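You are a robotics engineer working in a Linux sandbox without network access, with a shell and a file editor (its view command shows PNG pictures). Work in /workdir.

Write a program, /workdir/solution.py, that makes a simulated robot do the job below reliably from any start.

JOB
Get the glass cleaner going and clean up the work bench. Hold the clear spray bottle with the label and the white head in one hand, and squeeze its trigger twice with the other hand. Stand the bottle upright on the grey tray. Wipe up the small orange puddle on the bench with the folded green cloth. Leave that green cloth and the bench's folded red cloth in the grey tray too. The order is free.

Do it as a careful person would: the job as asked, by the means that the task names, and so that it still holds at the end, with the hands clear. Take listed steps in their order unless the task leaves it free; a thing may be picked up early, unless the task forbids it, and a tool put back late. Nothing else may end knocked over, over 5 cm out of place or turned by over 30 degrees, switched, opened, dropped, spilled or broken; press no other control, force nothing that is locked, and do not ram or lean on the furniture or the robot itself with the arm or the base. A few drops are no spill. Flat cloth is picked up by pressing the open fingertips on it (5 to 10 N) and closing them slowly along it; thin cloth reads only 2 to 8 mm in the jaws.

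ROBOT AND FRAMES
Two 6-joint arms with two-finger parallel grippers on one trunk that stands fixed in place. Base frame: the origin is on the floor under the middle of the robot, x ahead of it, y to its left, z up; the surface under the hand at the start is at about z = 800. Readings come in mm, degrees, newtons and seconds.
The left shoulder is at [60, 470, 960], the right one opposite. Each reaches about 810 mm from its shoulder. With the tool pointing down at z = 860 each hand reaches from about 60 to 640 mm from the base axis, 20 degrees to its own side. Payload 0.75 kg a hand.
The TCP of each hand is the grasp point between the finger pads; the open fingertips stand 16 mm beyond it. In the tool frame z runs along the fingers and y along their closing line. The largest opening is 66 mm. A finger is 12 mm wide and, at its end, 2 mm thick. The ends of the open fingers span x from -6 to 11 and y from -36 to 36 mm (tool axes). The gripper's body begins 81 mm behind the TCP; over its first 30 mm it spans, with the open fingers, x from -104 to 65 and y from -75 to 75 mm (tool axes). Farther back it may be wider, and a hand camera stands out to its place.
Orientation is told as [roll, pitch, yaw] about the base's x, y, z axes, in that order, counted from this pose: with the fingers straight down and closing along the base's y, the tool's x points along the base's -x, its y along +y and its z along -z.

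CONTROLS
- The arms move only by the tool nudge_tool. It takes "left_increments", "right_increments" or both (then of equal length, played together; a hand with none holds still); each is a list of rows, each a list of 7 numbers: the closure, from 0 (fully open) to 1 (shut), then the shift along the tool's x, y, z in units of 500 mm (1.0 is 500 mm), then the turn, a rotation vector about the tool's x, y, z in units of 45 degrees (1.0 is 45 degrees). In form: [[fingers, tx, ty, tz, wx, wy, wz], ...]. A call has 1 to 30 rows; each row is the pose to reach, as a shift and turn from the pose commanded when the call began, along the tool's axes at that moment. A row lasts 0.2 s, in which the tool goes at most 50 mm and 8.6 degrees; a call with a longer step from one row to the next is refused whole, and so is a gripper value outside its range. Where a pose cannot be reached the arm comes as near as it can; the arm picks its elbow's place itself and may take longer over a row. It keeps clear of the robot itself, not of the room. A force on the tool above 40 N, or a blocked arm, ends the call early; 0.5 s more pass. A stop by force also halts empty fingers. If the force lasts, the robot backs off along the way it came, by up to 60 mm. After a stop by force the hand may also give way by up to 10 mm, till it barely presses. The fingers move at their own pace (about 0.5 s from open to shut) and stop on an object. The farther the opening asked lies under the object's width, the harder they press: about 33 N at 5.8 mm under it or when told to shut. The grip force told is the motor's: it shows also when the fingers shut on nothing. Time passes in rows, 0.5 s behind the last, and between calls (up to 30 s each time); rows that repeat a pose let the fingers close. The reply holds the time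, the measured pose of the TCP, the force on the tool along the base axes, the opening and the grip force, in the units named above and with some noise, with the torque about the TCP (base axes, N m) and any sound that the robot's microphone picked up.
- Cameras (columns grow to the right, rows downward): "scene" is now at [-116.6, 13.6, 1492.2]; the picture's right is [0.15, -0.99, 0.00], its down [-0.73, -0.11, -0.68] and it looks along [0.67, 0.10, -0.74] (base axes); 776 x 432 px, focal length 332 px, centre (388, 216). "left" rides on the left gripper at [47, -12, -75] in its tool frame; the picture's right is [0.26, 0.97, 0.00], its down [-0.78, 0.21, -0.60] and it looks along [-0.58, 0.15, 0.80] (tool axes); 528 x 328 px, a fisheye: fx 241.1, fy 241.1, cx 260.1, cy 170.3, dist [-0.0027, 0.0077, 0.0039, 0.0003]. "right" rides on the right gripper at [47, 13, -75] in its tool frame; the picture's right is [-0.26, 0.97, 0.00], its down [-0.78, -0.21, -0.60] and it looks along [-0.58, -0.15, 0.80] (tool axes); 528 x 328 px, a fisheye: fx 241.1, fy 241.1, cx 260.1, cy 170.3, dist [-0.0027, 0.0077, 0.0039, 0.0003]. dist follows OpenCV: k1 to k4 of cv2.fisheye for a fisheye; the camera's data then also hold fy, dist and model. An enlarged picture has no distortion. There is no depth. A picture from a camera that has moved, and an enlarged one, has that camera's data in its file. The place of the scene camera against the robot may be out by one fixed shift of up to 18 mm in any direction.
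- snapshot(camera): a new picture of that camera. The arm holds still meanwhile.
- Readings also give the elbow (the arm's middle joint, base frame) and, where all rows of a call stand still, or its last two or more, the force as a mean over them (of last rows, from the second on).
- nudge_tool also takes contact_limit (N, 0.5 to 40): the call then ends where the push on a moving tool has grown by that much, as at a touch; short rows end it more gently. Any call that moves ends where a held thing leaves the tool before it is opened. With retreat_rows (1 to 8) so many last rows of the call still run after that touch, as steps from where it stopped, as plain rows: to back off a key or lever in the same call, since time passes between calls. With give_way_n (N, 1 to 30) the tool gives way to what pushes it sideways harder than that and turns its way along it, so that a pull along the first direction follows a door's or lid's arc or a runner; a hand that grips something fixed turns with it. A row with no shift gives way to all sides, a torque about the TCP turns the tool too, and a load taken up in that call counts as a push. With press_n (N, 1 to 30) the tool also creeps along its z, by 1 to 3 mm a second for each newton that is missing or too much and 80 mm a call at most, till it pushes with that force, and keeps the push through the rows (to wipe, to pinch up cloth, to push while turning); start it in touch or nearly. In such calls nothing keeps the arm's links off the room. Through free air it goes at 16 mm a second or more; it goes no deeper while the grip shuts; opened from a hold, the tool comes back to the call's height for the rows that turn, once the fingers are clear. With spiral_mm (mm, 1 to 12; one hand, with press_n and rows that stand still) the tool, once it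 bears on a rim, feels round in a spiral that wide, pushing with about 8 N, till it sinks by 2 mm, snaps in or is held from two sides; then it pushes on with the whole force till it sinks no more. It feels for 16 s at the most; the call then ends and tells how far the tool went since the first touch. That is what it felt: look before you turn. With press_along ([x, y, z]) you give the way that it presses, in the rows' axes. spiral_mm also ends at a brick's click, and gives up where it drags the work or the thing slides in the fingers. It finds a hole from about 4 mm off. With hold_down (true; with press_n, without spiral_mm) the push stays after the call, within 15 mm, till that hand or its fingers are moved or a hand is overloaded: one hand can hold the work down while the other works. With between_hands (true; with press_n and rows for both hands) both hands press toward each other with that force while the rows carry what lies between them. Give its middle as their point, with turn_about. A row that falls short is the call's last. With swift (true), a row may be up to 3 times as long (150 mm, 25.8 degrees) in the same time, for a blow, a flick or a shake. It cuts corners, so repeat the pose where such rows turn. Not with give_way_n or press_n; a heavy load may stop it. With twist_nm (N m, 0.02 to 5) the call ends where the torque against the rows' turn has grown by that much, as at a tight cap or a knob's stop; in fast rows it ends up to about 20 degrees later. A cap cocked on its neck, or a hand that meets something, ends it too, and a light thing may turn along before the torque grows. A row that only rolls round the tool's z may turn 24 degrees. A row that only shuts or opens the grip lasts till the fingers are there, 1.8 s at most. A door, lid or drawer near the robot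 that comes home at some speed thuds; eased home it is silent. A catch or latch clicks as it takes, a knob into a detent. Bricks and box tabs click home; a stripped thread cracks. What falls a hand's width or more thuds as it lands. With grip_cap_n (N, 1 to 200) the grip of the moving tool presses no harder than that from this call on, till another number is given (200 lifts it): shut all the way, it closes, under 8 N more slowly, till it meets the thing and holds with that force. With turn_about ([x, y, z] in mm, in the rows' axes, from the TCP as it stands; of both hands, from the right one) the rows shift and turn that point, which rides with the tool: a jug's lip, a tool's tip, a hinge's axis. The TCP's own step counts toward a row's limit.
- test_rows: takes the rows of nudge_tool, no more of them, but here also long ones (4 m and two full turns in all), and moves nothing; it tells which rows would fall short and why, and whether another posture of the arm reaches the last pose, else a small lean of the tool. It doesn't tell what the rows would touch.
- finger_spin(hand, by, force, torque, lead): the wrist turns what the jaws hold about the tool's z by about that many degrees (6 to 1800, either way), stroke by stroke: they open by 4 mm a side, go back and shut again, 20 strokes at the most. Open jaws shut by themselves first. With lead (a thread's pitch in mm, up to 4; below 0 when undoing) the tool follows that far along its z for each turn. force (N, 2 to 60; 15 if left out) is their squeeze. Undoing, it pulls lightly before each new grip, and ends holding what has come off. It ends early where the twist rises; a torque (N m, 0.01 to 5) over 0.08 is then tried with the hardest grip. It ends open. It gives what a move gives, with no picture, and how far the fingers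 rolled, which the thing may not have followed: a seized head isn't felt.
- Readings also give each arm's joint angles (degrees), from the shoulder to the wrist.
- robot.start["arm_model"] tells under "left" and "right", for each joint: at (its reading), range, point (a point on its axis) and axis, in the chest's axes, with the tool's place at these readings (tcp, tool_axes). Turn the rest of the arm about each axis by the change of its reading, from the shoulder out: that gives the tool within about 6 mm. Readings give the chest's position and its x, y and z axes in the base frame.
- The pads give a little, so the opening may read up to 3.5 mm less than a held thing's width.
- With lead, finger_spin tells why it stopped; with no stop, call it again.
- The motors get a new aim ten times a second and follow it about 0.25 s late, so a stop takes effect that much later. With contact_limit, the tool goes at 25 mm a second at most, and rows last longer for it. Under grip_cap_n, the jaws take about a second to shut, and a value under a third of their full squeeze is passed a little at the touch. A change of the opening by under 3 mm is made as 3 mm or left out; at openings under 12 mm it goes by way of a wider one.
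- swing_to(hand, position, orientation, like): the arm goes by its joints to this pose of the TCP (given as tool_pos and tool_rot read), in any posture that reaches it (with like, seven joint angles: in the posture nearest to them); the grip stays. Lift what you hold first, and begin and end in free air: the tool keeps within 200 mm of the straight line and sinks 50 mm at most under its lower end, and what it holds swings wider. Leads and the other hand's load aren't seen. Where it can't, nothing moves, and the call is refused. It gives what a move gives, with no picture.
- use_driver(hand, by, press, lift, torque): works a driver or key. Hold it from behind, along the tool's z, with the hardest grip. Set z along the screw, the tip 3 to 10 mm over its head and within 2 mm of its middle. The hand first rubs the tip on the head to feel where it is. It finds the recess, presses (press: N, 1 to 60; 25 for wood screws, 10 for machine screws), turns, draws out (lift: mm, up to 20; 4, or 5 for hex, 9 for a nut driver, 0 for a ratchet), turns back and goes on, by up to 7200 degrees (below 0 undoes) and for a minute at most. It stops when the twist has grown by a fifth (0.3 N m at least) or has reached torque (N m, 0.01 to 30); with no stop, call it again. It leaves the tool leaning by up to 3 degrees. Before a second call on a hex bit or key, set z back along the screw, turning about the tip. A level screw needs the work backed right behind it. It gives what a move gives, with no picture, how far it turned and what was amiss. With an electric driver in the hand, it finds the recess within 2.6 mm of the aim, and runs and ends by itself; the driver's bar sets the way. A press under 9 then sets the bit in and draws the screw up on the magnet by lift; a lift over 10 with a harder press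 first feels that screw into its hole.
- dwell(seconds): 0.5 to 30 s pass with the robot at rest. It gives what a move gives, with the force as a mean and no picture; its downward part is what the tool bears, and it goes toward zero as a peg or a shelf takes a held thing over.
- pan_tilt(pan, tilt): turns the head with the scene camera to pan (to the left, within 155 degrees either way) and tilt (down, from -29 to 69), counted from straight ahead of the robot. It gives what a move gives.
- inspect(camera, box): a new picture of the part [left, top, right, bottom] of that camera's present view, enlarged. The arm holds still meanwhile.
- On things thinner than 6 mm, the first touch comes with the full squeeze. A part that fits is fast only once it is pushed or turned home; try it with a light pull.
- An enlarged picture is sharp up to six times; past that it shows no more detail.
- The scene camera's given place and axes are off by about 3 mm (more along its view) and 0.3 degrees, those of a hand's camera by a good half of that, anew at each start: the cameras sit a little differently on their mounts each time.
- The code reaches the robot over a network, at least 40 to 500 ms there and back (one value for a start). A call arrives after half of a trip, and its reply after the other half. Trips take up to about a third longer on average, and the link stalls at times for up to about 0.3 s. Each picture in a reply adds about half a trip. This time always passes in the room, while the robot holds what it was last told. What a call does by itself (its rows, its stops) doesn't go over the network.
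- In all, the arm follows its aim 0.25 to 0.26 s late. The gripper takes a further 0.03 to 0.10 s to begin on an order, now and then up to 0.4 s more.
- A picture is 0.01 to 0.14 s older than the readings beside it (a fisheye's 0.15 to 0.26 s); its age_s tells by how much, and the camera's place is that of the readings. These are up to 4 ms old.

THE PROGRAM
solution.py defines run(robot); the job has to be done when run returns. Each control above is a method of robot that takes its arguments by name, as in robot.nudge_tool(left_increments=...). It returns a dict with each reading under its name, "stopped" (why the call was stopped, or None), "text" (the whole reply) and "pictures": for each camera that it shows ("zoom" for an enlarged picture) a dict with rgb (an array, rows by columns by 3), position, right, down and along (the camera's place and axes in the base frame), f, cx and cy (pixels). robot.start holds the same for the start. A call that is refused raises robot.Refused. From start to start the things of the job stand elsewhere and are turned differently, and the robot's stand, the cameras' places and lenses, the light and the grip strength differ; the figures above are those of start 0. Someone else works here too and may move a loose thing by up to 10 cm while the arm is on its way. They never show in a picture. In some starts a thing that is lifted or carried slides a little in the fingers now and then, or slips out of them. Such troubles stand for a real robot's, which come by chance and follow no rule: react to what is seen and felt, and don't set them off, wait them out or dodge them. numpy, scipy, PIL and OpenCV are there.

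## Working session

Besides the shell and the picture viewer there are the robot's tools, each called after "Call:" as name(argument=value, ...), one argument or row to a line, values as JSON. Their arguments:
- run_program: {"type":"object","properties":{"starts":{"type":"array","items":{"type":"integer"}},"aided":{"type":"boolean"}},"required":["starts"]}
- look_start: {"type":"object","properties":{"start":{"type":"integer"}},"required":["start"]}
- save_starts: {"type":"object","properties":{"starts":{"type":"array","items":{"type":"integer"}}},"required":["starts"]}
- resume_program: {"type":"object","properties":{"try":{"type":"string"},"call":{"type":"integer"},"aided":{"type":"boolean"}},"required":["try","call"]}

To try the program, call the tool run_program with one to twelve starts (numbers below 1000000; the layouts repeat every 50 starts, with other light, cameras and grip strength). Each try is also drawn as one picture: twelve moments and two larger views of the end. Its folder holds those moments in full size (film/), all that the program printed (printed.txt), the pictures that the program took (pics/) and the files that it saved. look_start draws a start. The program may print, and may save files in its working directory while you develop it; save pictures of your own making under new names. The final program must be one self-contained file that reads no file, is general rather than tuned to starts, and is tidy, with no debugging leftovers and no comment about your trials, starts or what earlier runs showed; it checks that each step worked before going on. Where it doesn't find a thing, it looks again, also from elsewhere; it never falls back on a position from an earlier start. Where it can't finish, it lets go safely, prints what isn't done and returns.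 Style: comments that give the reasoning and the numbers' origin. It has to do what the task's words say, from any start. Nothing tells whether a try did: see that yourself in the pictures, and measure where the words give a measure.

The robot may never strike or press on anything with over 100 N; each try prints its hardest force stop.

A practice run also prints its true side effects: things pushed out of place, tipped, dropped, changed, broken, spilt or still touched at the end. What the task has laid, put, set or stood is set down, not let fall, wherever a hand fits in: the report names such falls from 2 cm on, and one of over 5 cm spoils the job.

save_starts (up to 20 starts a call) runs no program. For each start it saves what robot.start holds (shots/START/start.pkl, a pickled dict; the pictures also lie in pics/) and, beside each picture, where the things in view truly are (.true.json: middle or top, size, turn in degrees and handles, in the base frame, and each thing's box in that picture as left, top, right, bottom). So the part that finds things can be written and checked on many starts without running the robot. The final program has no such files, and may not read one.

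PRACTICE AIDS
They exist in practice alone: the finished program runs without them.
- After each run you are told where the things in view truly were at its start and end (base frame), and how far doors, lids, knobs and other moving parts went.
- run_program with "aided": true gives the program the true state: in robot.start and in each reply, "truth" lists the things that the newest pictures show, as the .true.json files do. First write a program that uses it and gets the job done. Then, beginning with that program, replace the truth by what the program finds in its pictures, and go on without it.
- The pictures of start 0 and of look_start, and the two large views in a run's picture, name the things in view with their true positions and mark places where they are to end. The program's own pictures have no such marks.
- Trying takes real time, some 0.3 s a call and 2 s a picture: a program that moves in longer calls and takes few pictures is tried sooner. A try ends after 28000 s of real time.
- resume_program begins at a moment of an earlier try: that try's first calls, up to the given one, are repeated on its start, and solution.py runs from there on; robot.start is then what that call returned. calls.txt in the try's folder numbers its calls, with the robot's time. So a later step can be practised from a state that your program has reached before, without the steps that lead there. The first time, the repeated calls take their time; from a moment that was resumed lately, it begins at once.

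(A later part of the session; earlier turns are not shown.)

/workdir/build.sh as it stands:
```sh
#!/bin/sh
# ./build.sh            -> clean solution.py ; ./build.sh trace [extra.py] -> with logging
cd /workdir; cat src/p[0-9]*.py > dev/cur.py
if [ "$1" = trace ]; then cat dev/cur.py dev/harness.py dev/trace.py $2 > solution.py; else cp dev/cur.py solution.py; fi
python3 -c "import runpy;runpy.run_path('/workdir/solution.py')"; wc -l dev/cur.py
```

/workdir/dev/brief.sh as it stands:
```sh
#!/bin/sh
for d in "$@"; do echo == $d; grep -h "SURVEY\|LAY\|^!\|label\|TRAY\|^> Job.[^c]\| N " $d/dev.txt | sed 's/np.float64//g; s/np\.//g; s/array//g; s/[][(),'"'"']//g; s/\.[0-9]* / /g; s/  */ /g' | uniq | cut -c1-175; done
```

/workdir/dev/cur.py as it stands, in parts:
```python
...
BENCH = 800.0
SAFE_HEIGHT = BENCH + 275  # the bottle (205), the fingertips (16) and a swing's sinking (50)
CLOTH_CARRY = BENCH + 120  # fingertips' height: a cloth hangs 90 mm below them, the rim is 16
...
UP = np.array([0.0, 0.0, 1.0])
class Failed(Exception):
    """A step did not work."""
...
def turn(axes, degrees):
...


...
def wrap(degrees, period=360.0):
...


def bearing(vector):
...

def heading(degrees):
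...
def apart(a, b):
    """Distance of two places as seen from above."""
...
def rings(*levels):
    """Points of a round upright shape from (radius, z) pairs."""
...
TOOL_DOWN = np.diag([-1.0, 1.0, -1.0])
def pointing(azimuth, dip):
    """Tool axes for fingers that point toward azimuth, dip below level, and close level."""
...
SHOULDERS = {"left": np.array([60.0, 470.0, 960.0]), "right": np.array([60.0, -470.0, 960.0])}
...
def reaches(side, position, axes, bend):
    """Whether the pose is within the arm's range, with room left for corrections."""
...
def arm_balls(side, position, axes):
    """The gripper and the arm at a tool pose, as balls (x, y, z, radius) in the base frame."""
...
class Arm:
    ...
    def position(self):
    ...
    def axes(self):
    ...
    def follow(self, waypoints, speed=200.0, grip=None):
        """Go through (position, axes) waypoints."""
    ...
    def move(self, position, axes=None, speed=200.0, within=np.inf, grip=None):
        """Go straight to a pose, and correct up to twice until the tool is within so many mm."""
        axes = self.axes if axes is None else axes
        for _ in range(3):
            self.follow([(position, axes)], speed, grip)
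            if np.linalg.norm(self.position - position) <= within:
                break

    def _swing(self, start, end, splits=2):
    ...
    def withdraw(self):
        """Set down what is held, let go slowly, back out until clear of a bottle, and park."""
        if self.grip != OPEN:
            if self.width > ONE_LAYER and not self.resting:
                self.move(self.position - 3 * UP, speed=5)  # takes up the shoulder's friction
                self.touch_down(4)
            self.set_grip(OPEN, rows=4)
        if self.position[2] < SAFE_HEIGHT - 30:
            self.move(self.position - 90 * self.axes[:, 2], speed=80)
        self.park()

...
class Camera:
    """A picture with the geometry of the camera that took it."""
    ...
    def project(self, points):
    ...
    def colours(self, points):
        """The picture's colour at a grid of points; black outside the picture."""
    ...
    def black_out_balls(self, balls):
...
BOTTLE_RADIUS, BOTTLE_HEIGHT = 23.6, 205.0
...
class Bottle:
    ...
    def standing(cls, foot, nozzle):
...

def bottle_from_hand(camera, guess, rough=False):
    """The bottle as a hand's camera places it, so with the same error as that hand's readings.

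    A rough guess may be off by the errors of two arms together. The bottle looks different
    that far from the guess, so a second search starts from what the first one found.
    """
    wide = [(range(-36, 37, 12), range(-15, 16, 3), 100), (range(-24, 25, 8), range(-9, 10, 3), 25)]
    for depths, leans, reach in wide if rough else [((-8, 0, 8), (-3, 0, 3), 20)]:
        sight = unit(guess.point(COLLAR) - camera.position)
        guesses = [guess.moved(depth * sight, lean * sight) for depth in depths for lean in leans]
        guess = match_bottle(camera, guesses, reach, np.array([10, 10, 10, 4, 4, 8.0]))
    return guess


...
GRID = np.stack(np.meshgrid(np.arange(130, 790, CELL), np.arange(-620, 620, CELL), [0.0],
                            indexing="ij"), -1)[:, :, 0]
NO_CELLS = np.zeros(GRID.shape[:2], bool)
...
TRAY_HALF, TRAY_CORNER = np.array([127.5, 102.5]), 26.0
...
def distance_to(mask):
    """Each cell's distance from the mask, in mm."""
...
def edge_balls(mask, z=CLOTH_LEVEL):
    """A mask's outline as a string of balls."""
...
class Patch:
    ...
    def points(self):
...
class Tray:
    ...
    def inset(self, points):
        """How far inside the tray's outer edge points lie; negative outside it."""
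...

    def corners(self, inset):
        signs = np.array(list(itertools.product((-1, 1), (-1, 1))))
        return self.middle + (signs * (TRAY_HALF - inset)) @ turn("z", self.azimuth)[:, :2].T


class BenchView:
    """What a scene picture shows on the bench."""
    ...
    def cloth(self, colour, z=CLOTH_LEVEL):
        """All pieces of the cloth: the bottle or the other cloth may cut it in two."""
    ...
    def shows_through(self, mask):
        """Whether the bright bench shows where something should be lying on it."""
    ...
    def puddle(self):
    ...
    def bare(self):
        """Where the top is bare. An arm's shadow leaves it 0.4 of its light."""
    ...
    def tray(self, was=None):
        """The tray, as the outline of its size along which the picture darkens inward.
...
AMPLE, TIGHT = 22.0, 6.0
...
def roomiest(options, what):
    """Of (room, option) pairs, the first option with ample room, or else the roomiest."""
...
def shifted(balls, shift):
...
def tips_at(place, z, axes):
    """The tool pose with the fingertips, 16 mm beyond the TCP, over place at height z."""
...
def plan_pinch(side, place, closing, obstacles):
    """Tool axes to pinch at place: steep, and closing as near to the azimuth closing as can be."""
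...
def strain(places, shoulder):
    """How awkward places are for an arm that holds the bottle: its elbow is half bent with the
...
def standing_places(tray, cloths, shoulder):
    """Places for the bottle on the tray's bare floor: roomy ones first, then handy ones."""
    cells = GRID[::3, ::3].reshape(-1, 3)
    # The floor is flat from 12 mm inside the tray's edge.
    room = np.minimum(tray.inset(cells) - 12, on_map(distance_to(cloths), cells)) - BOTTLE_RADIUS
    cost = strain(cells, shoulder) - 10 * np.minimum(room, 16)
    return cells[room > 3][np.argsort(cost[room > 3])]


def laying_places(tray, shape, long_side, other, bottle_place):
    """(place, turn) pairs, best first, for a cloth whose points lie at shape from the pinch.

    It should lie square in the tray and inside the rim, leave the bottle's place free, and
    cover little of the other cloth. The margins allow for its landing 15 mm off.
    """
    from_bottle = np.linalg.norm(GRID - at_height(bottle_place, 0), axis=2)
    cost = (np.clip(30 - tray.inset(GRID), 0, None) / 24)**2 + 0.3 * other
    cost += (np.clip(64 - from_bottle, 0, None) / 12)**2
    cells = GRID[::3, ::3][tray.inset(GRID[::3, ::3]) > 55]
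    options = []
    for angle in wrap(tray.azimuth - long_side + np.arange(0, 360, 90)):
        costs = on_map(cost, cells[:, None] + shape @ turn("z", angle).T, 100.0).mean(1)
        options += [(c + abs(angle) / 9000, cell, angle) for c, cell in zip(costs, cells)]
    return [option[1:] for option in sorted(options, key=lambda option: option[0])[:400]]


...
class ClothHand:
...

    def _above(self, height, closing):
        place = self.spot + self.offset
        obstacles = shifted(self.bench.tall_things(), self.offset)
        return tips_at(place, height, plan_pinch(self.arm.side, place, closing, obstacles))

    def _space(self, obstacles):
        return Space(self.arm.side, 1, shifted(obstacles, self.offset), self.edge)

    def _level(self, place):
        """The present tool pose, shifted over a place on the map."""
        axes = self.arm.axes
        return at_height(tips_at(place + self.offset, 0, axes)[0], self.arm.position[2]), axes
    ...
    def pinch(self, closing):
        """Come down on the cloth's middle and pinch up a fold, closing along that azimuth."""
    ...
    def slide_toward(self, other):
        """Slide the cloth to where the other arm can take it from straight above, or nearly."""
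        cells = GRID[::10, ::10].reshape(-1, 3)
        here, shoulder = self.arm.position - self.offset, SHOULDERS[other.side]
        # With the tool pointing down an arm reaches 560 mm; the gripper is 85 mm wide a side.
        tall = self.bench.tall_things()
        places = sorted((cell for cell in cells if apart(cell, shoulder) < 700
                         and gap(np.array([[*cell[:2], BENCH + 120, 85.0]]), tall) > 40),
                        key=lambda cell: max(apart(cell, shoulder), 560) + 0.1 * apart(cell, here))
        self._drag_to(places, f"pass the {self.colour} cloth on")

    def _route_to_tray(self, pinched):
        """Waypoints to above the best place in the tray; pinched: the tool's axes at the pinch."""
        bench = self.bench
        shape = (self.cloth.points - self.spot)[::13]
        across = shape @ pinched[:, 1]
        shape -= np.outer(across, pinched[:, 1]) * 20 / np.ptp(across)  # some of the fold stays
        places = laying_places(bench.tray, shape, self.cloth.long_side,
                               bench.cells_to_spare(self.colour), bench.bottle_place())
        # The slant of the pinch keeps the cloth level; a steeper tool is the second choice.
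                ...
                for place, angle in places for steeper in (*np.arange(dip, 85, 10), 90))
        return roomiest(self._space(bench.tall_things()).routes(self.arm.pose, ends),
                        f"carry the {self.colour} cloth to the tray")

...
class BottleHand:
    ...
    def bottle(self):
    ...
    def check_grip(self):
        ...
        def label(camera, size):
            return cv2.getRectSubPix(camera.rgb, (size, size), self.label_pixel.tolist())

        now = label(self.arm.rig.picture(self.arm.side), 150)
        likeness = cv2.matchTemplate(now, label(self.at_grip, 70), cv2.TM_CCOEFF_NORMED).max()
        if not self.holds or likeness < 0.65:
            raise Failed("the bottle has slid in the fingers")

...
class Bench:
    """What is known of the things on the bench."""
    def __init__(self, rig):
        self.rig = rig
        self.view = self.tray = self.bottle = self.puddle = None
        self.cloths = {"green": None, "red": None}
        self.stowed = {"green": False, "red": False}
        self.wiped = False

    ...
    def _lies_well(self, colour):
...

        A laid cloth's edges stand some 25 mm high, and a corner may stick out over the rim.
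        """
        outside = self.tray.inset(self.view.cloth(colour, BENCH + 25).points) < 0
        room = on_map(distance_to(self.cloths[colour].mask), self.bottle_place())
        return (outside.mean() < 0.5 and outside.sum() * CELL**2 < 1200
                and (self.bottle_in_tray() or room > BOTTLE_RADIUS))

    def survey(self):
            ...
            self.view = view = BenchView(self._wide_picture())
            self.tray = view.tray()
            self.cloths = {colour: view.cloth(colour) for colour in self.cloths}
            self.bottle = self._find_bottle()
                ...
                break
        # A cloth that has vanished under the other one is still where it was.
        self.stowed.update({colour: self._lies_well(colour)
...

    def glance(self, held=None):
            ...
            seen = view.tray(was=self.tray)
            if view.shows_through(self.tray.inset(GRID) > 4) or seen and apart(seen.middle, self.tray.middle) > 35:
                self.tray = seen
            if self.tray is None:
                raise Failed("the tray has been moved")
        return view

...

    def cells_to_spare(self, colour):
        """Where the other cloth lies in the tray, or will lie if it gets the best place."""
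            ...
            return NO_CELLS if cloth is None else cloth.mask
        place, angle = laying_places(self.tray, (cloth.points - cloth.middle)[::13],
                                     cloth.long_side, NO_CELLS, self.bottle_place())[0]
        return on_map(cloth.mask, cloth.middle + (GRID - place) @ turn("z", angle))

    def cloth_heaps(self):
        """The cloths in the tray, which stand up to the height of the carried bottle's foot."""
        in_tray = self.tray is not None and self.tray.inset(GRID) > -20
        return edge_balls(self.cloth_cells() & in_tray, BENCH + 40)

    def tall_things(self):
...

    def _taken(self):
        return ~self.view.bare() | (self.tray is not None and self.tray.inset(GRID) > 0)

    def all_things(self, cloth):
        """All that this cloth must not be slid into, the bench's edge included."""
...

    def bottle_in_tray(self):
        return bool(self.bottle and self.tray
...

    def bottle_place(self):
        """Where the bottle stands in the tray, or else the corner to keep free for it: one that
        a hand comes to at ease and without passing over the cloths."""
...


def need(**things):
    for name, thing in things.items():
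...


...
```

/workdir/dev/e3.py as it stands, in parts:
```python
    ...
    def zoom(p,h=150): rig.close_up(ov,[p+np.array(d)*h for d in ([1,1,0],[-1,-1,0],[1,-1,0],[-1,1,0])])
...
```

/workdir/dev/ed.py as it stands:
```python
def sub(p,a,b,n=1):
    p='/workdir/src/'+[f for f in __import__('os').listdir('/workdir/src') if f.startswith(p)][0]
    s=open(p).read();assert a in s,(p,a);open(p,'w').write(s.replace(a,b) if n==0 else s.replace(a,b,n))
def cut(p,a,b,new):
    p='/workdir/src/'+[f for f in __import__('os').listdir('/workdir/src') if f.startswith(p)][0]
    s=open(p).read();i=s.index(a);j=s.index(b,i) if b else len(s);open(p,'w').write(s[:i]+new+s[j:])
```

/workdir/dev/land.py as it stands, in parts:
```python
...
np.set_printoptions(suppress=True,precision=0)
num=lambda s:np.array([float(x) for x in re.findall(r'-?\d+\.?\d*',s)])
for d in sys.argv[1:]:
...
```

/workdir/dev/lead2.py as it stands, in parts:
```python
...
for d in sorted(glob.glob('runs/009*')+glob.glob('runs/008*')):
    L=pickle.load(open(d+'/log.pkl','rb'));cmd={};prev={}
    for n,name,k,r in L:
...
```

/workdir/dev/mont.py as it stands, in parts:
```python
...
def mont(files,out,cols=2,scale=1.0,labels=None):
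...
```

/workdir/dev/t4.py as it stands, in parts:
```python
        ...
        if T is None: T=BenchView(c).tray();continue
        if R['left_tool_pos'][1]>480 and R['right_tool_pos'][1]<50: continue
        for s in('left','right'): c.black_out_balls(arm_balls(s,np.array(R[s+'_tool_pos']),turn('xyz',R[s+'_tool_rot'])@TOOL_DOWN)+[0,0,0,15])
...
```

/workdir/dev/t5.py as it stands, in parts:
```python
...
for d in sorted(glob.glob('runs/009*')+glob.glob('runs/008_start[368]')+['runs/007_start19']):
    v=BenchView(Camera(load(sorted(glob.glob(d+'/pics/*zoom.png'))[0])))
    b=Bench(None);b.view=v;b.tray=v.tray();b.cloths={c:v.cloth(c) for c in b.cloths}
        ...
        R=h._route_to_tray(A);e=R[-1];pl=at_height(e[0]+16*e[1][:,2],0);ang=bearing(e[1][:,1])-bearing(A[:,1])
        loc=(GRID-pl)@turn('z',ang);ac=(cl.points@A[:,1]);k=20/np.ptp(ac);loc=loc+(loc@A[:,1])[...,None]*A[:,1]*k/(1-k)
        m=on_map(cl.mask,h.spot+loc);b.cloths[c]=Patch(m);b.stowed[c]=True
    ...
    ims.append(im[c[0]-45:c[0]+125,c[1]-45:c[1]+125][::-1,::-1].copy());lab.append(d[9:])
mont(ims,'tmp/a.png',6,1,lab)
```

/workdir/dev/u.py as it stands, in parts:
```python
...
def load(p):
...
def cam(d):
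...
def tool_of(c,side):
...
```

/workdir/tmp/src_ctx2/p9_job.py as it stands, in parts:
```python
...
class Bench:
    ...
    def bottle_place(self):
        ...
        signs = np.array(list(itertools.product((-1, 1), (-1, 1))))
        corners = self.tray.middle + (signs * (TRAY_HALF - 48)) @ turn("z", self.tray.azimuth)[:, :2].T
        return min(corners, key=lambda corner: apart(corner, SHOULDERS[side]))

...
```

```bash
cd /workdir && awk '/BottleHand.present/,/stand_in_tray/' runs/010_start66/dev.txt | grep "TRUE\|heard\|label" | sed 's/bottle_from_//' | cut -c1-125 | head -22; sed -n '/Job.wipe/,/clear_and/p' runs/010_start62/dev.txt | grep "offset\|p \[" | cut -c1-100; cat > dev/t6.py <<'EOF'
# hanging cloth as seen by the scene camera
import sys,glob,re,pickle; sys.path.insert(0,'dev')
from cur import *
from u import *
from mont import mont
np.set_printoptions(suppress=True,precision=0)
num=lambda s:np.array([float(x) for x in re.findall(r'-?\d+\.?\d*',s)])
ims=[];lab=[];D=[]
for d in sys.argv[1:]:
    L=open(d+'/dev.txt').read().replace('np.float64','').splitlines();Z=sorted(glob.glob(d+'/pics/*zoom.png'));n=0;lay=None
    log=pickle.load(open(d+'/log.pkl','rb'));cloth={}
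    for i,l in enumerate(L):
        if 'inspect' in l: n+=1
        if 'LAY' in l:
            k=int(num(L[i+1])[0]);r=log[k-1][3]
            lay=(l.split()[1],num(l),Z[n],(np.array(r['left_tool_pos']),turn('xyz',r['left_tool_rot'])@TOOL_DOWN))
        if 'SURVEY' in l:
            if lay:
                c,p,f,pose=lay;v=num(l.split("'"+c+"'")[1]);cam=Camera(load(f));D.append((d,c,p,f,pose,v[:2]-p[:2]))
                raw=cam.colours(GRID+890*UP);cam.black_out_balls(arm_balls('left',*pose)+[0,0,0,15]);hid=~cam.colours(GRID+890*UP).any(2)
                raw[hid]//=2;im=np.pad(raw[:,:,::-1],((40,40),(40,40),(0,0))).copy();q=((p[:2]-GRID[0,0,:2])/2).astype(int)+40;e=((v[:2]-GRID[0,0,:2])/2).astype(int)+40
                cv2.circle(im,(q[1],q[0]),2,(255,255,255),-1);cv2.circle(im,(e[1],e[0]),2,(255,0,0),-1)
                ims.append(im[q[0]-85:q[0]+85,q[1]-85:q[1]+85][::-1,::-1].copy());lab.append(d[9:]);lay=None
pickle.dump(D,open('tmp/hang.pkl','wb'));mont(ims,'tmp/a.png',6,1.2,lab)
EOF
python3 dev/t6.py runs/010_start6[0-8]
```

```text
    afar [464.1  48.2 825.2] 89 t2.3 m0.68 TRUE [476.0, 48.0, 908.0] 91.0 t1 -0.0
    afar [462.   47.8 832.8] 88 t0.4 m0.71 TRUE [477.0, 47.0, 916.0] 92.0 t3 -0.0
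    afar [461.2  50.  824.1] 67 t2.4 m0.68 TRUE [478.0, 46.0, 906.0] 68.0 t4 -0.0
    afar [460.3  46.8 833. ] 67 t0.6 m0.68 TRUE [476.0, 46.0, 916.0] 68.0 t3 -0.0
    label 0.88 (33, 19)
    hand [466.2  39.5 847.4] 69 t4.1 m0.82 TRUE [477.0, 47.0, 920.0] 68.0 t3 -0.0 (1.3s)
    hand [471.8  44.2 846.9] 68 t3.5 m0.83 TRUE [477.0, 48.0, 922.0] 68.0 t3 -0.0 (0.2s)
    hand [473.2  43.1 847.7] 69 t3.2 m0.79 TRUE [477.0, 48.0, 923.0] 68.0 t3 -0.0 (0.3s)
    hand [472.4  43.2 847.9] 69 t3.3 m0.79 TRUE [477.0, 48.0, 923.0] 68.0 t3 -0.0 (0.2s)
    hand [473.9  44.3 847.1] 68 t2.9 m0.77 TRUE [477.0, 48.0, 924.0] 68.0 t3 -0.0 (0.3s)
    label 0.76 (33, 19)
  #139 nudge_t  t238.7 r4 L5 [480.7, 41.9, 1007.2] [7, -72, -28] F[-6, 12, 0] w33.2  {'heard': 'click'}
    hand [476.2  48.1 849.2] 68 t5.6 m0.78 TRUE [477.0, 47.0, 926.0] 68.0 t4 -0.0 (0.2s)
    hand [475.1  48.  849.7] 68 t5.6 m0.75 TRUE [477.0, 47.0, 926.0] 68.0 t4 -0.0 (0.2s)
    label 0.75 (31, 16)
  #146 nudge_t  t245.8 r3 L5 [478.5, 37.4, 1009.2] [17, -72, -38] F[-8, 13, 1] w33.9  {'heard': 'click'}
    cloth_offset [18.8 -7.7  0. ] (0.0s)
    cloth_offset [18.8 -8.7  0. ] (0.0s)
  #19 nudge_t  t31.8 r2 R5p [508.5, -207.0, 844.9] [0, 0, 3] F[4, 3, 6] w65.9  
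  #20 nudge_t  t33.7 r8 R5p [509.1, -206.8, 829.7] [0, 0, 3] F[4, 3, 7] w65.9  
  #21 nudge_t  t35.5 r26 R5p [510.1, -206.1, 825.6] [0, -1, 3] F[4, 1, 13] w65.5  
  #22 nudge_t  t37.5 r34 R5p [510.0, -206.3, 825.2] [0, -1, 3] F[0, 0, 13] w65.5  
  #23 nudge_t  t39.9 r46 R5p [511.8, -206.2, 825.5] [1, -1, 3] F[10, 6, 4] w26.9 stopped in row 3 (r
  #24 nudge_t  t42.8 r54 R3p [514.8, -204.7, 826.1] [1, -2, 3] F[-1, -1, 7] w65.5  
  #25 nudge_t  t44.6 r33 R5p [516.8, -203.8, 825.2] [1, -3, 3] F[6, 4, 15] w65.5  
  #26 nudge_t  t46.5 r33 R5p [516.6, -204.0, 824.9] [1, -3, 3] F[6, 3, 14] w65.5  
  #27 nudge_t  t50.0 r69 R5p [518.4, -204.5, 825.2] [1, -3, 3] F[12, 6, 16] w14.4  
  #29 nudge_t  t54.2 r81 R9p [365.4, -160.2, 826.0] [1, -3, 3] F[-8, -13, 9] w14.4  
  #30 nudge_t  t61.2 r158 R30p [363.6, -160.7, 825.5] [2, -3, 3] F[9, 14, 14] w14.4  
  #31 nudge_t  t65.9 r109 R19p [363.8, -210.3, 825.6] [2, -3, 3] F[10, 13, 14] w14.4  
  #32 nudge_t  t67.7 r27 R4p [365.7, -297.6, 825.7] [2, -3, 3] F[10, 11, 13] w14.4  
  #34 nudge_t  t70.7 r31 R6p [371.6, -172.7, 825.9] [1, -2, 3] F[-10, -13, 10] w14.4  
```

View /workdir/tmp/a.png

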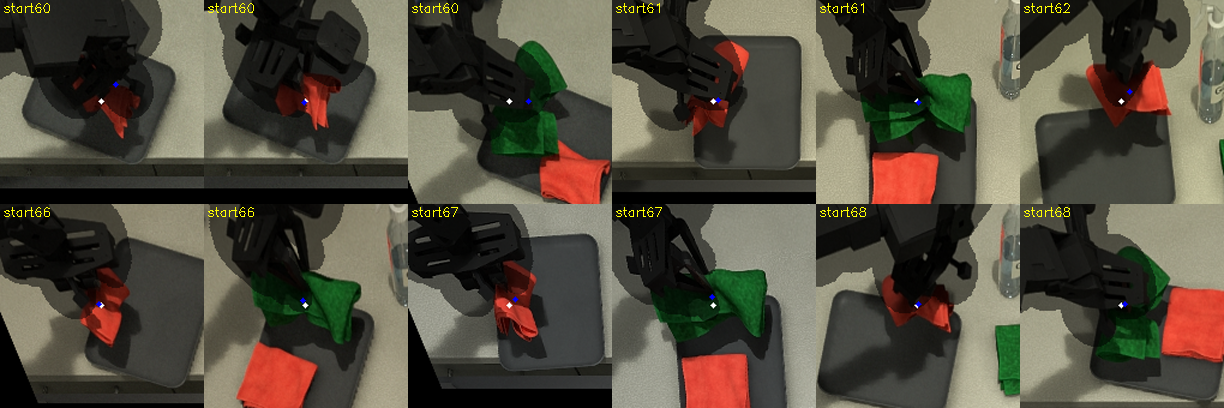

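```bash
cd /workdir && python3 - <<'EOF'
import sys,glob; sys.path.insert(0,'dev')
from cur import *
from u import *
from mont import mont
ims=[]
for d in ('runs/010_start62','runs/010_start61'):
    v=BenchView(Camera(load(sorted(glob.glob(d+'/pics/*zoom.png'))[0])))
    b=Bench(None);b.view=v;b.tray=v.tray();b.cloths={c:v.cloth(c) for c in b.cloths};b.puddle=v.puddle()
    r=b.cloths['red'].middle;b.bottle=Bottle.standing([r[0]-87,r[1]-117,800],90)
    im=v.camera.colours(GRID+BENCH*UP)[:,:,::-1].copy()
    for p in b.all_things(b.cloths['green']):
        c=((p[:2]-GRID[0,0,:2])/2).astype(int);cv2.circle(im,(c[1],c[0]),int(p[3]/2),(255,0,255),1)
    print(b.tray,b.bottle.foot,b.puddle.middle);ims.append(im[:300,130:480][::-1,::-1].copy())
mont(ims,'tmp/a.png',2,1.2)
EOF
```

```text
Tray(middle=array([362., 148.,   0.]), azimuth=96) [466.58547341 -48.138262   800.        ] [ 340.99009901 -148.06270627    0.        ]
Tray(middle=array([322., 116.,   0.]), azimuth=-1) [472.18272425 -50.29312548 800.        ] [ 345.39273927 -150.61716172    0.        ]
```

View /workdir/tmp/a.png

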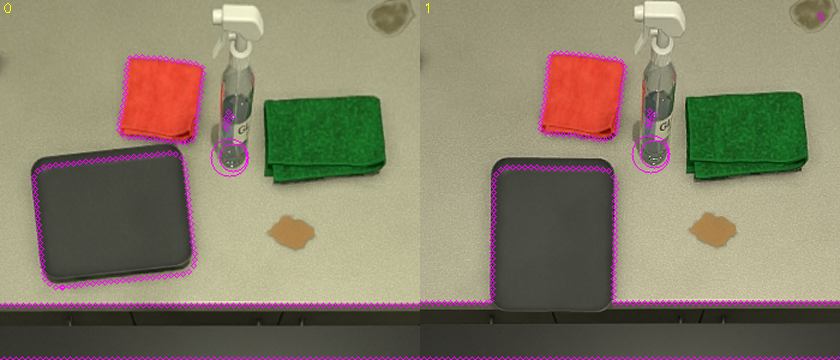

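```bash
cd /workdir && grep -A5 "#146 " runs/010_start66/dev.txt | cut -c1-110; echo; awk '/BottleHand.present/,/! prime/' runs/010_start62/dev.txt | grep "TRUE\|heard\|label\|nudge" | sed 's/bottle_from_//' | cut -c1-100 | sed -n 8,34p; cat > dev/t7.py <<'EOF'
import sys,glob; sys.path.insert(0,'dev')
from cur import *
from u import *
for d in sys.argv[1:]:
    L=open(d+'/dev.txt').read().splitlines();R=sorted(glob.glob(d+'/pics/*right.png'))[1:];n=-1;o=[]
    for i,l in enumerate(L):
        if 'snapsho right' in l:
            n+=1
            if 'present' in L[i+1]: ref=Camera(load(R[n]));p,A=tool_of(ref,'right');px=ref.project(p-27.6*A[:,2]).tolist()
            if 'label' in L[i+1]:
                def lab(c,s):
                    g=np.log(c.rgb.mean(2,dtype=np.float32)+10);return cv2.getRectSubPix(cv2.GaussianBlur(g,(0,0),2)-cv2.GaussianBlur(g,(0,0),8),(s,s),px)
                r=cv2.matchTemplate(lab(Camera(load(R[n])),150),lab(ref,70),cv2.TM_CCOEFF_NORMED);o.append((L[i+1].split()[1],round(float(r.max()),2),cv2.minMaxLoc(r)[3]))
    print(d,o)
EOF
python3 dev/t7.py runs/010_start6[0-8]
```

```text
  #146 nudge_t  t245.8 r3 L5 [478.5, 37.4, 1009.2] [17, -72, -38] F[-8, 13, 1] w33.9  {'heard': 'click'}
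  #147 nudge_t  t246.8 r2 L1 [478.6, 37.3, 1009.3] [17, -72, -38] F[-9, 13, 2] w33.9  
  #148 nudge_t  t248.5 r3 L4 [480.7, 43.5, 1006.6] [16, -72, -38] F[9, -14, -3] w66.1  
    squeeze True (8.2s)
  #149 nudge_t  t250.7 r3 L7 [400.9, 73.8, 1031.6] [16, -71, -37] F[9, -12, -3] w66.1  
  #150 nudge_t  t252.1 r2 L3 [396.0, 82.8, 1081.8] [6, -76, -28] F[7, -8, -5] w66.1  

    hand [464.4 -43.8 834.8] 72 t4.7 m0.82 TRUE [477.0, -54.0, 915.0] 68.0 t3 -0.0 (0.2s)
  #180 nudge_t  t330.6 r3 L4 [452.0, -27.1, 1004.7] [0, -70, -18] F[-10, 18, 0] w65.5  
    hand [468.  -45.2 835.1] 72 t3.6 m0.80 TRUE [477.0, -54.0, 916.0] 68.0 t3 -0.0 (0.2s)
    hand [467.9 -45.4 835.3] 72 t3.6 m0.80 TRUE [477.0, -54.0, 916.0] 68.0 t3 -0.0 (0.2s)
  #183 nudge_t  t333.9 r3 L4 [480.6, -36.9, 994.9] [2, -71, -19] F[-11, 18, 0] w65.5  
    hand [467.5 -45.4 835.1] 70 t3.3 m0.82 TRUE [477.0, -54.0, 916.0] 68.0 t3 -0.0 (0.2s)
    label 0.51 (0, 5)
  #186 nudge_t  t337.6 r4 L7 [399.3, -11.6, 1023.7] [0, -71, -18] F[8, -20, -4] w65.5  
  #187 nudge_t  t339.1 r2 L3 [395.2, -2.5, 1082.3] [-16, -74, -2] F[7, -17, -1] w65.5  
  #189 nudge_t  t344.3 r2 L2 [239.6, 508.3, 1079.6] [0, 0, 0] F[10, 4, 8] w65.5  
    afar [464.4 -52.6 835.1] 65 t0.3 m0.71 TRUE [477.0, -54.0, 918.0] 68.0 t3 -0.0
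  #191 nudge_t  t346.9 r3 R4 [432.4, -21.5, 900.4] [-2, -70, 72] F[14, 10, -12] w42.5  
    afar [433.4 -29.4 834.3] 66 t0.7 m0.72 TRUE [445.0, -29.0, 917.0] 68.0 t2 -0.0
  #193 nudge_t  t349.6 r3 R4 [431.4, -22.8, 872.3] [-2, -69, 72] F[-1, -2, 5] w42.5  
  #194 nudge_t  t351.5 r3 R5p [431.2, -22.2, 865.7] [-3, -70, 73] F[-5, -6, 10] w42.5  
  #195 nudge_t  t353.4 r3 R5p [431.4, -22.0, 865.7] [-3, -70, 73] F[-8, -7, 10] w42.5  
    afar [432.3 -28.8 800. ] 67 t0.3 m0.69 TRUE [445.0, -30.0, 883.0] 68.0 t2 -0.0
    afar [431.1 -30.9 828.8] 66 t1.7 m0.69 TRUE [441.0, -30.0, 911.0] 68.0 t1 -0.0
  #221 nudge_t  t397.3 r2 R2 [429.6, -22.8, 898.9] [-3, -70, 73] F[11, 8, -12] w42.5  
    afar [430.8 -28.2 832.9] 65 t0.4 m0.71 TRUE [443.0, -31.0, 916.0] 67.0 t2 -0.0
  #224 nudge_t  t403.8 r2 L4 [338.7, 25.1, 1023.8] [2, -74, -27] F[-2, 11, 2] w65.5  
    label 0.98 (40, 40)
    hand [435.9 -20.5 837.6] 69 t2.5 m0.80 TRUE [442.0, -31.0, 917.0] 67.0 t2 -0.0 (1.4s)
  #227 nudge_t  t408.4 r5 L6 [390.5, 8.4, 1015.9] [2, -72, -22] F[-8, 16, 0] w65.5  
    hand [430.8 -20.4 838.2] 71 t4.2 m0.81 TRUE [442.0, -31.0, 918.0] 67.0 t2 -0.0 (0.2s)
  #229 nudge_t  t410.8 r3 L4 [416.3, -5.1, 1007.6] [2, -70, -21] F[-8, 16, 0] w65.5  
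    hand [434.9 -21.8 838.2] 71 t2.9 m0.79 TRUE [442.0, -31.0, 918.0] 67.0 t2 -0.0 (0.2s)
runs/010_start60 [('0.98', 0.99, (40, 40)), ('0.74', 0.96, (40, 40)), ('0.86', 0.95, (38, 37))]
runs/010_start61 [('0.99', 0.99, (40, 40)), ('0.92', 0.98, (40, 40)), ('0.9', 0.96, (38, 38))]
runs/010_start62 [('0.9', 0.94, (40, 40)), ('0.51', 0.86, (40, 40)), ('0.98', 0.98, (40, 40)), ('0.67', 0.92, (40, 40)), ('0.82', 0.93, (38, 37))]
runs/010_start66 [('0.88', 0.88, (32, 19)), ('0.76', 0.87, (32, 19)), ('0.75', 0.83, (31, 16))]
runs/010_start67 [('0.98', 0.98, (40, 40)), ('0.8', 0.97, (40, 40)), ('0.83', 0.94, (38, 36))]
runs/010_start68 [('0.98', 0.98, (40, 40)), ('0.9', 0.97, (40, 40)), ('0.88', 0.95, (39, 38))]
```

```bash
cd /workdir && cat > tmp/e3.py <<'EOF'
import sys; sys.path.insert(0,'dev')
from ed import *
sub('p8','''            return cv2.getRectSubPix(camera.rgb, (size, size), self.label_pixel.tolist())
''','''            # Only the lettering counts, not the other hand's shadow on it.
            light = np.log(camera.rgb.mean(2, dtype=np.float32) + 10)
            letters = cv2.GaussianBlur(light, (0, 0), 2) - cv2.GaussianBlur(light, (0, 0), 8)
            return cv2.getRectSubPix(letters, (size, size), self.label_pixel.tolist())
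''')
sub('p8','likeness < 0.65','likeness < 0.7')
sub('p2','''        if self.position[2] < SAFE_HEIGHT - 30:
            self.move(self.position - 90 * self.axes[:, 2], speed=80)
''','''        back = self.position - 90 * self.axes[:, 2]
        if self.position[2] < SAFE_HEIGHT - 30 and reaches(self.side, back, self.axes, self.bend):
            self.move(back, speed=80)
''')
sub('p2','''        for _ in range(3):
            self.follow([(position, axes)], speed, grip)
            if np.linalg.norm(self.position - position) <= within:
                break
''','''        for tries_left in (2, 1, 0):
            try:
                self.follow([(position, axes)], speed, grip)
                if np.linalg.norm(self.position - position) <= within:
                    break
            except Failed:
                # In a nearly straight arm the joints' friction alone can read as 40 N.
                if not tries_left or self.rig.readings[self.side + "_joint angles"][3] > 50:
                    raise
                speed /= 3
''')
sub('p9','self.tray = view.tray()\n','self.tray = view.tray(was=self.tray)\n')
sub('p9','''            if view.shows_through(self.tray.inset(GRID) > 4) or seen and apart(seen.middle, self.tray.middle) > 35:
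                self.tray = seen
            if self.tray is None:
                raise Failed("the tray has been moved")
''','''            if (view.shows_through(self.tray.inset(GRID) > 4)
                    or seen and apart(seen.middle, self.tray.middle) > 35):
                if seen is None:
                    raise Failed("the tray has been moved")
                self.tray = seen
''')
cut('p9','    def _taken(self):','    def bottle_in_tray(','''    def _under_tray(self):
        return NO_CELLS if self.tray is None else self.tray.inset(GRID) > 0

    def all_things(self, cloth):
        """All that this cloth must not be slid into. It may go right up to the bench's edge."""
        own = cloth.mask | (self.puddle is not None and self.puddle.mask)
        top = self.view.top()
        brink = (distance_to(~top) < 8) & (distance_to(top) < AMPLE)
        free = self.view.bare() | brink | (distance_to(own) < 20)
        return np.r_[edge_balls(~free | self._under_tray()), self.tall_things()]

    def free_places(self, near):
        """Bare places on the bench with room for the bottle, the nearest first."""
        room = distance_to(~self.view.bare() | self._under_tray()) - BOTTLE_RADIUS
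        return sorted(GRID[::8, ::8][room[::8, ::8] > 20], key=lambda cell: apart(cell, near))[:150]

''')
sub('p9','room > BOTTLE_RADIUS))','room > 20))')
sub('p9','''may stick out over the rim.
''','''may stick out over the rim.
        The bottle can stand 9 mm farther into its corner than planned.
''')
sub('p6','''    cells = GRID[::3, ::3].reshape(-1, 3)
    # The floor''','''    cells = GRID.reshape(-1, 3)
    # The floor''')
sub('p6','abs(angle) / 9000','abs(angle) / 1000')
sub('p6','+ 0.3 * other','+ 0.15 * other')
sub('p6','''    cover little of the other cloth. The margins allow for its landing 15 mm off.
''','''    cover little of the other cloth. The margins allow for its landing 15 mm off. A quarter turn
    costs extra: the hand's error turns along, which may put the cloth 30 mm off.
''')
sub('p6','def laying_places(tray, shape, long_side, other, bottle_place):','def laying_places(tray, cloth, spot, other, bottle_place):')
sub('p6','for a cloth whose points lie at shape from the pinch.','for a cloth that is pinched at spot.')
sub('p6','''    options = []
    for angle in wrap(tray.azimuth - long_side''','''    shape, options = (cloth.points - spot)[::13], []
    for angle in wrap(tray.azimuth - cloth.long_side''')
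sub('p9','''laying_places(self.tray, (cloth.points - cloth.middle)[::13],
                                     cloth.long_side, NO_CELLS, self.bottle_place())[0]''','''laying_places(self.tray, cloth, cloth.middle, NO_CELLS,
                                     self.bottle_place())[0]''')
cut('p7','        shape = (self.cloth.points','                               bench.cells_to','''        places = laying_places(bench.tray, self.cloth, self.spot,
''')
sub('p7','cells = GRID[::10, ::10].reshape(-1, 3)','cells = GRID[::5, ::5].reshape(-1, 3)')
cut('p7','    def _above(','    def _space(','''    def _above(self, height, closing):
        """The tool pose over the spot to pinch, which moves up to 45 mm nearer if it has to."""
        obstacles = shifted(self.bench.tall_things(), self.offset)
        for _ in range(4):
            place = self.spot + self.offset
            with suppress(Failed):
                return tips_at(place, height, plan_pinch(self.arm.side, place, closing, obstacles))
            self.spot = self.spot + 15 * heading(bearing(SHOULDERS[self.arm.side] - place))
        raise Failed(f"the {self.arm.side} hand does not get at the {self.colour} cloth")

''')
s=open('dev/t5.py').read().replace(";ac=(cl.points@A[:,1]);k=20/np.ptp(ac);loc=loc+(loc@A[:,1])[...,None]*A[:,1]*k/(1-k)","");open('dev/t5.py','w').write(s)
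EOF
python3 tmp/e3.py; ./build.sh trace; python3 dev/t5.py 2>/dev/null| cut -c5-120 | awk '{print $1,$5,$13,$NF}' | tr '\n' ';'
```

```text
1699 dev/cur.py
start19 8 87 15036;start3 10 -2 14584;start6 8 -2 9844;start8 -1 80 12544;start10 -16 63 15352;start11 6 -4 14084;start12 13 -87 15040;start13 14 3 13220;start14 2 81 13924;start15 3 -7 10656;start16 -10 -20 15336;start17 11 1 15040;start18 -4 75 15240;start50 -3 77 15296;start51 3 82 13992;start9 13 -86 15504;
```

View /workdir/tmp/a.png

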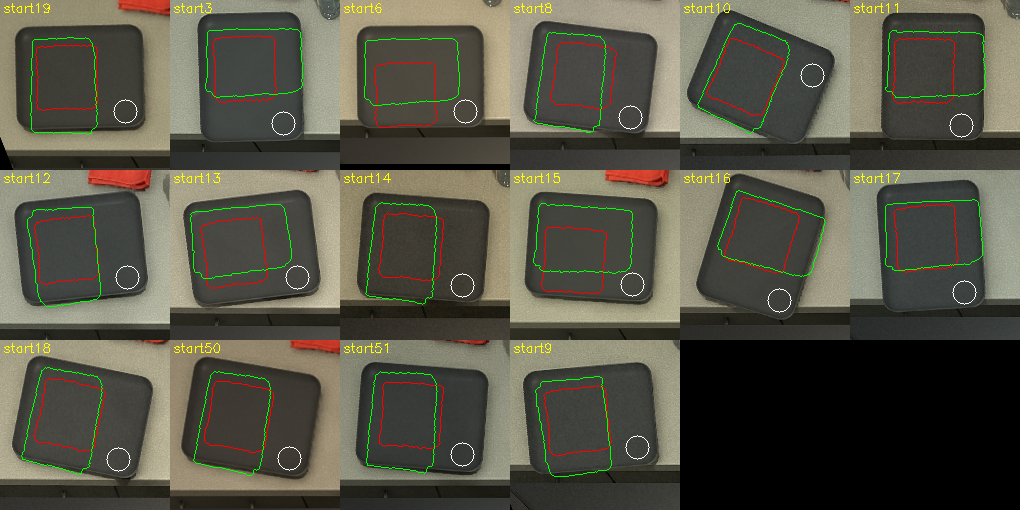

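```bash
cd /workdir && cat > tmp/e4.py <<'EOF'
import sys; sys.path.insert(0,'dev')
from ed import *
cut('p6','def laying_places(',None,'''class Layout:
    """How the three things share the tray, whose floor is 231 by 181 mm.

    The bottle gets a corner that a hand comes to at ease, without passing over the cloths. The
    green cloth (190 by 125 mm) lies along the side or across the end that is away from it,
    whichever takes less turning, since the hand's error turns along. It covers about half of the
    red one (125 mm square), so that both lie on the floor and in sight.
    """
    # The cloths' middles along and across the tray, counted away from the bottle.
    ALONG = {"green": (22, 35, 0), "red": (25, -20, 0)}
    ACROSS = {"green": (50, 0, 0), "red": (-10, 28, 0)}

    def __init__(self, tray, green):
        nearest = [(min(tray.corners(), key=partial(apart, shoulder)), shoulder)
                   for shoulder in SHOULDERS.values()]
        self.to_bottle = min(nearest, key=lambda pair: strain(*pair))[0] - tray.middle
        self.across = green is not None and abs(wrap(green.long_side - tray.azimuth, 180)) > 45

    def bottle_place(self, tray):
        return min(tray.corners(), key=partial(apart, tray.middle + self.to_bottle))

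    def cloth_places(self, tray, cloth, colour):
        """Pairs of a place for the cloth's middle and a turn, the best first."""
        axes = turn("z", tray.azimuth)
        away = np.sign((tray.middle - self.bottle_place(tray)) @ axes)
        place = tray.middle + axes @ (away * (self.ACROSS if self.across else self.ALONG)[colour])
        period = 180 if colour == "green" else 90
        least = wrap(tray.azimuth + 90 * self.across - cloth.long_side, period)
        return itertools.product([place, *(place + rings((10, 0), (20, 0), (30, 0))[::3])],
                                 (least, least - np.copysign(period, least)))

''')
sub('p5','''    def corners(self, inset):
''','''    def corners(self):
        """Places in the corners that leave the bottle 12 mm to the floor's edge."""
''')
sub('p5','(TRAY_HALF - inset))','(TRAY_HALF - 48))')
cut('p9','    def cells_to_spare(','    def cloth_heaps(','')
cut('p9','''        """Where the bottle stands in the tray, or else''','def need(','''        """Where the bottle stands in the tray, or is to stand."""
        return self.bottle.foot if self.bottle_in_tray() else self.layout.bottle_place(self.tray)


''')
sub('p9','self.view = self.tray = self.bottle = self.puddle = None','self.view = self.tray = self.bottle = self.puddle = self.layout = None')
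sub('p9','''        # A cloth that has vanished''','''        if self.tray and not (self.layout and any(self.stowed.values())):
            self.layout = Layout(self.tray, self.cloths["green"])
        # A cloth that has vanished''')
sub('p9','''which stand up to the height of the carried bottle's foot."""''','''whose edges come up nearly to the carried bottle's foot."""''')
sub('p9','in_tray, BENCH + 40)','in_tray, BENCH + 30)')
cut('p7','        places = laying_places(','        return roomiest(self._space(bench.tall','''        places = bench.layout.cloth_places(bench.tray, self.cloth, self.colour)
        off_middle = self.spot - self.cloth.middle
        # The slant of the pinch keeps the cloth level; a steeper tool is the second choice.
        azimuth = bearing(pinched[:, 1]) - 90
        dip = np.degrees(np.arcsin(np.clip(-pinched[2, 2], -1, 1)))
        ends = (tips_at(place + turn("z", angle) @ off_middle + self.offset,
                        CLOTH_CARRY + self.offset[2], pointing(azimuth + angle, steeper))
                for place, angle in places for steeper in (*np.arange(dip, 85, 10), 90))
''')
s=open('dev/t5.py').read().replace("    im=v.camera","    b.layout=Layout(b.tray,b.cloths['green'])\n    im=v.camera");open('dev/t5.py','w').write(s)
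EOF
python3 tmp/e4.py; ./build.sh trace; python3 dev/t5.py 2>&1| cut -c5-120 | awk '{print $1,$5,$13,$NF}' | tr '\n' ';'
```

```text
1703 dev/cur.py
start19 8 -3 8968;start3 10 -2 8688;start6 8 -2 8888;start8 -1 -10 8428;start10 -16 -27 8968;start11 6 -4 8460;start12 13 3 8748;start13 14 3 9236;start14 2 -9 8952;start15 3 -7 9156;start16 -10 -20 8740;start17 11 1 8548;start18 -4 -15 9348;start50 -3 -13 9240;start51 3 -8 8976;start9 13 4 9408;
```

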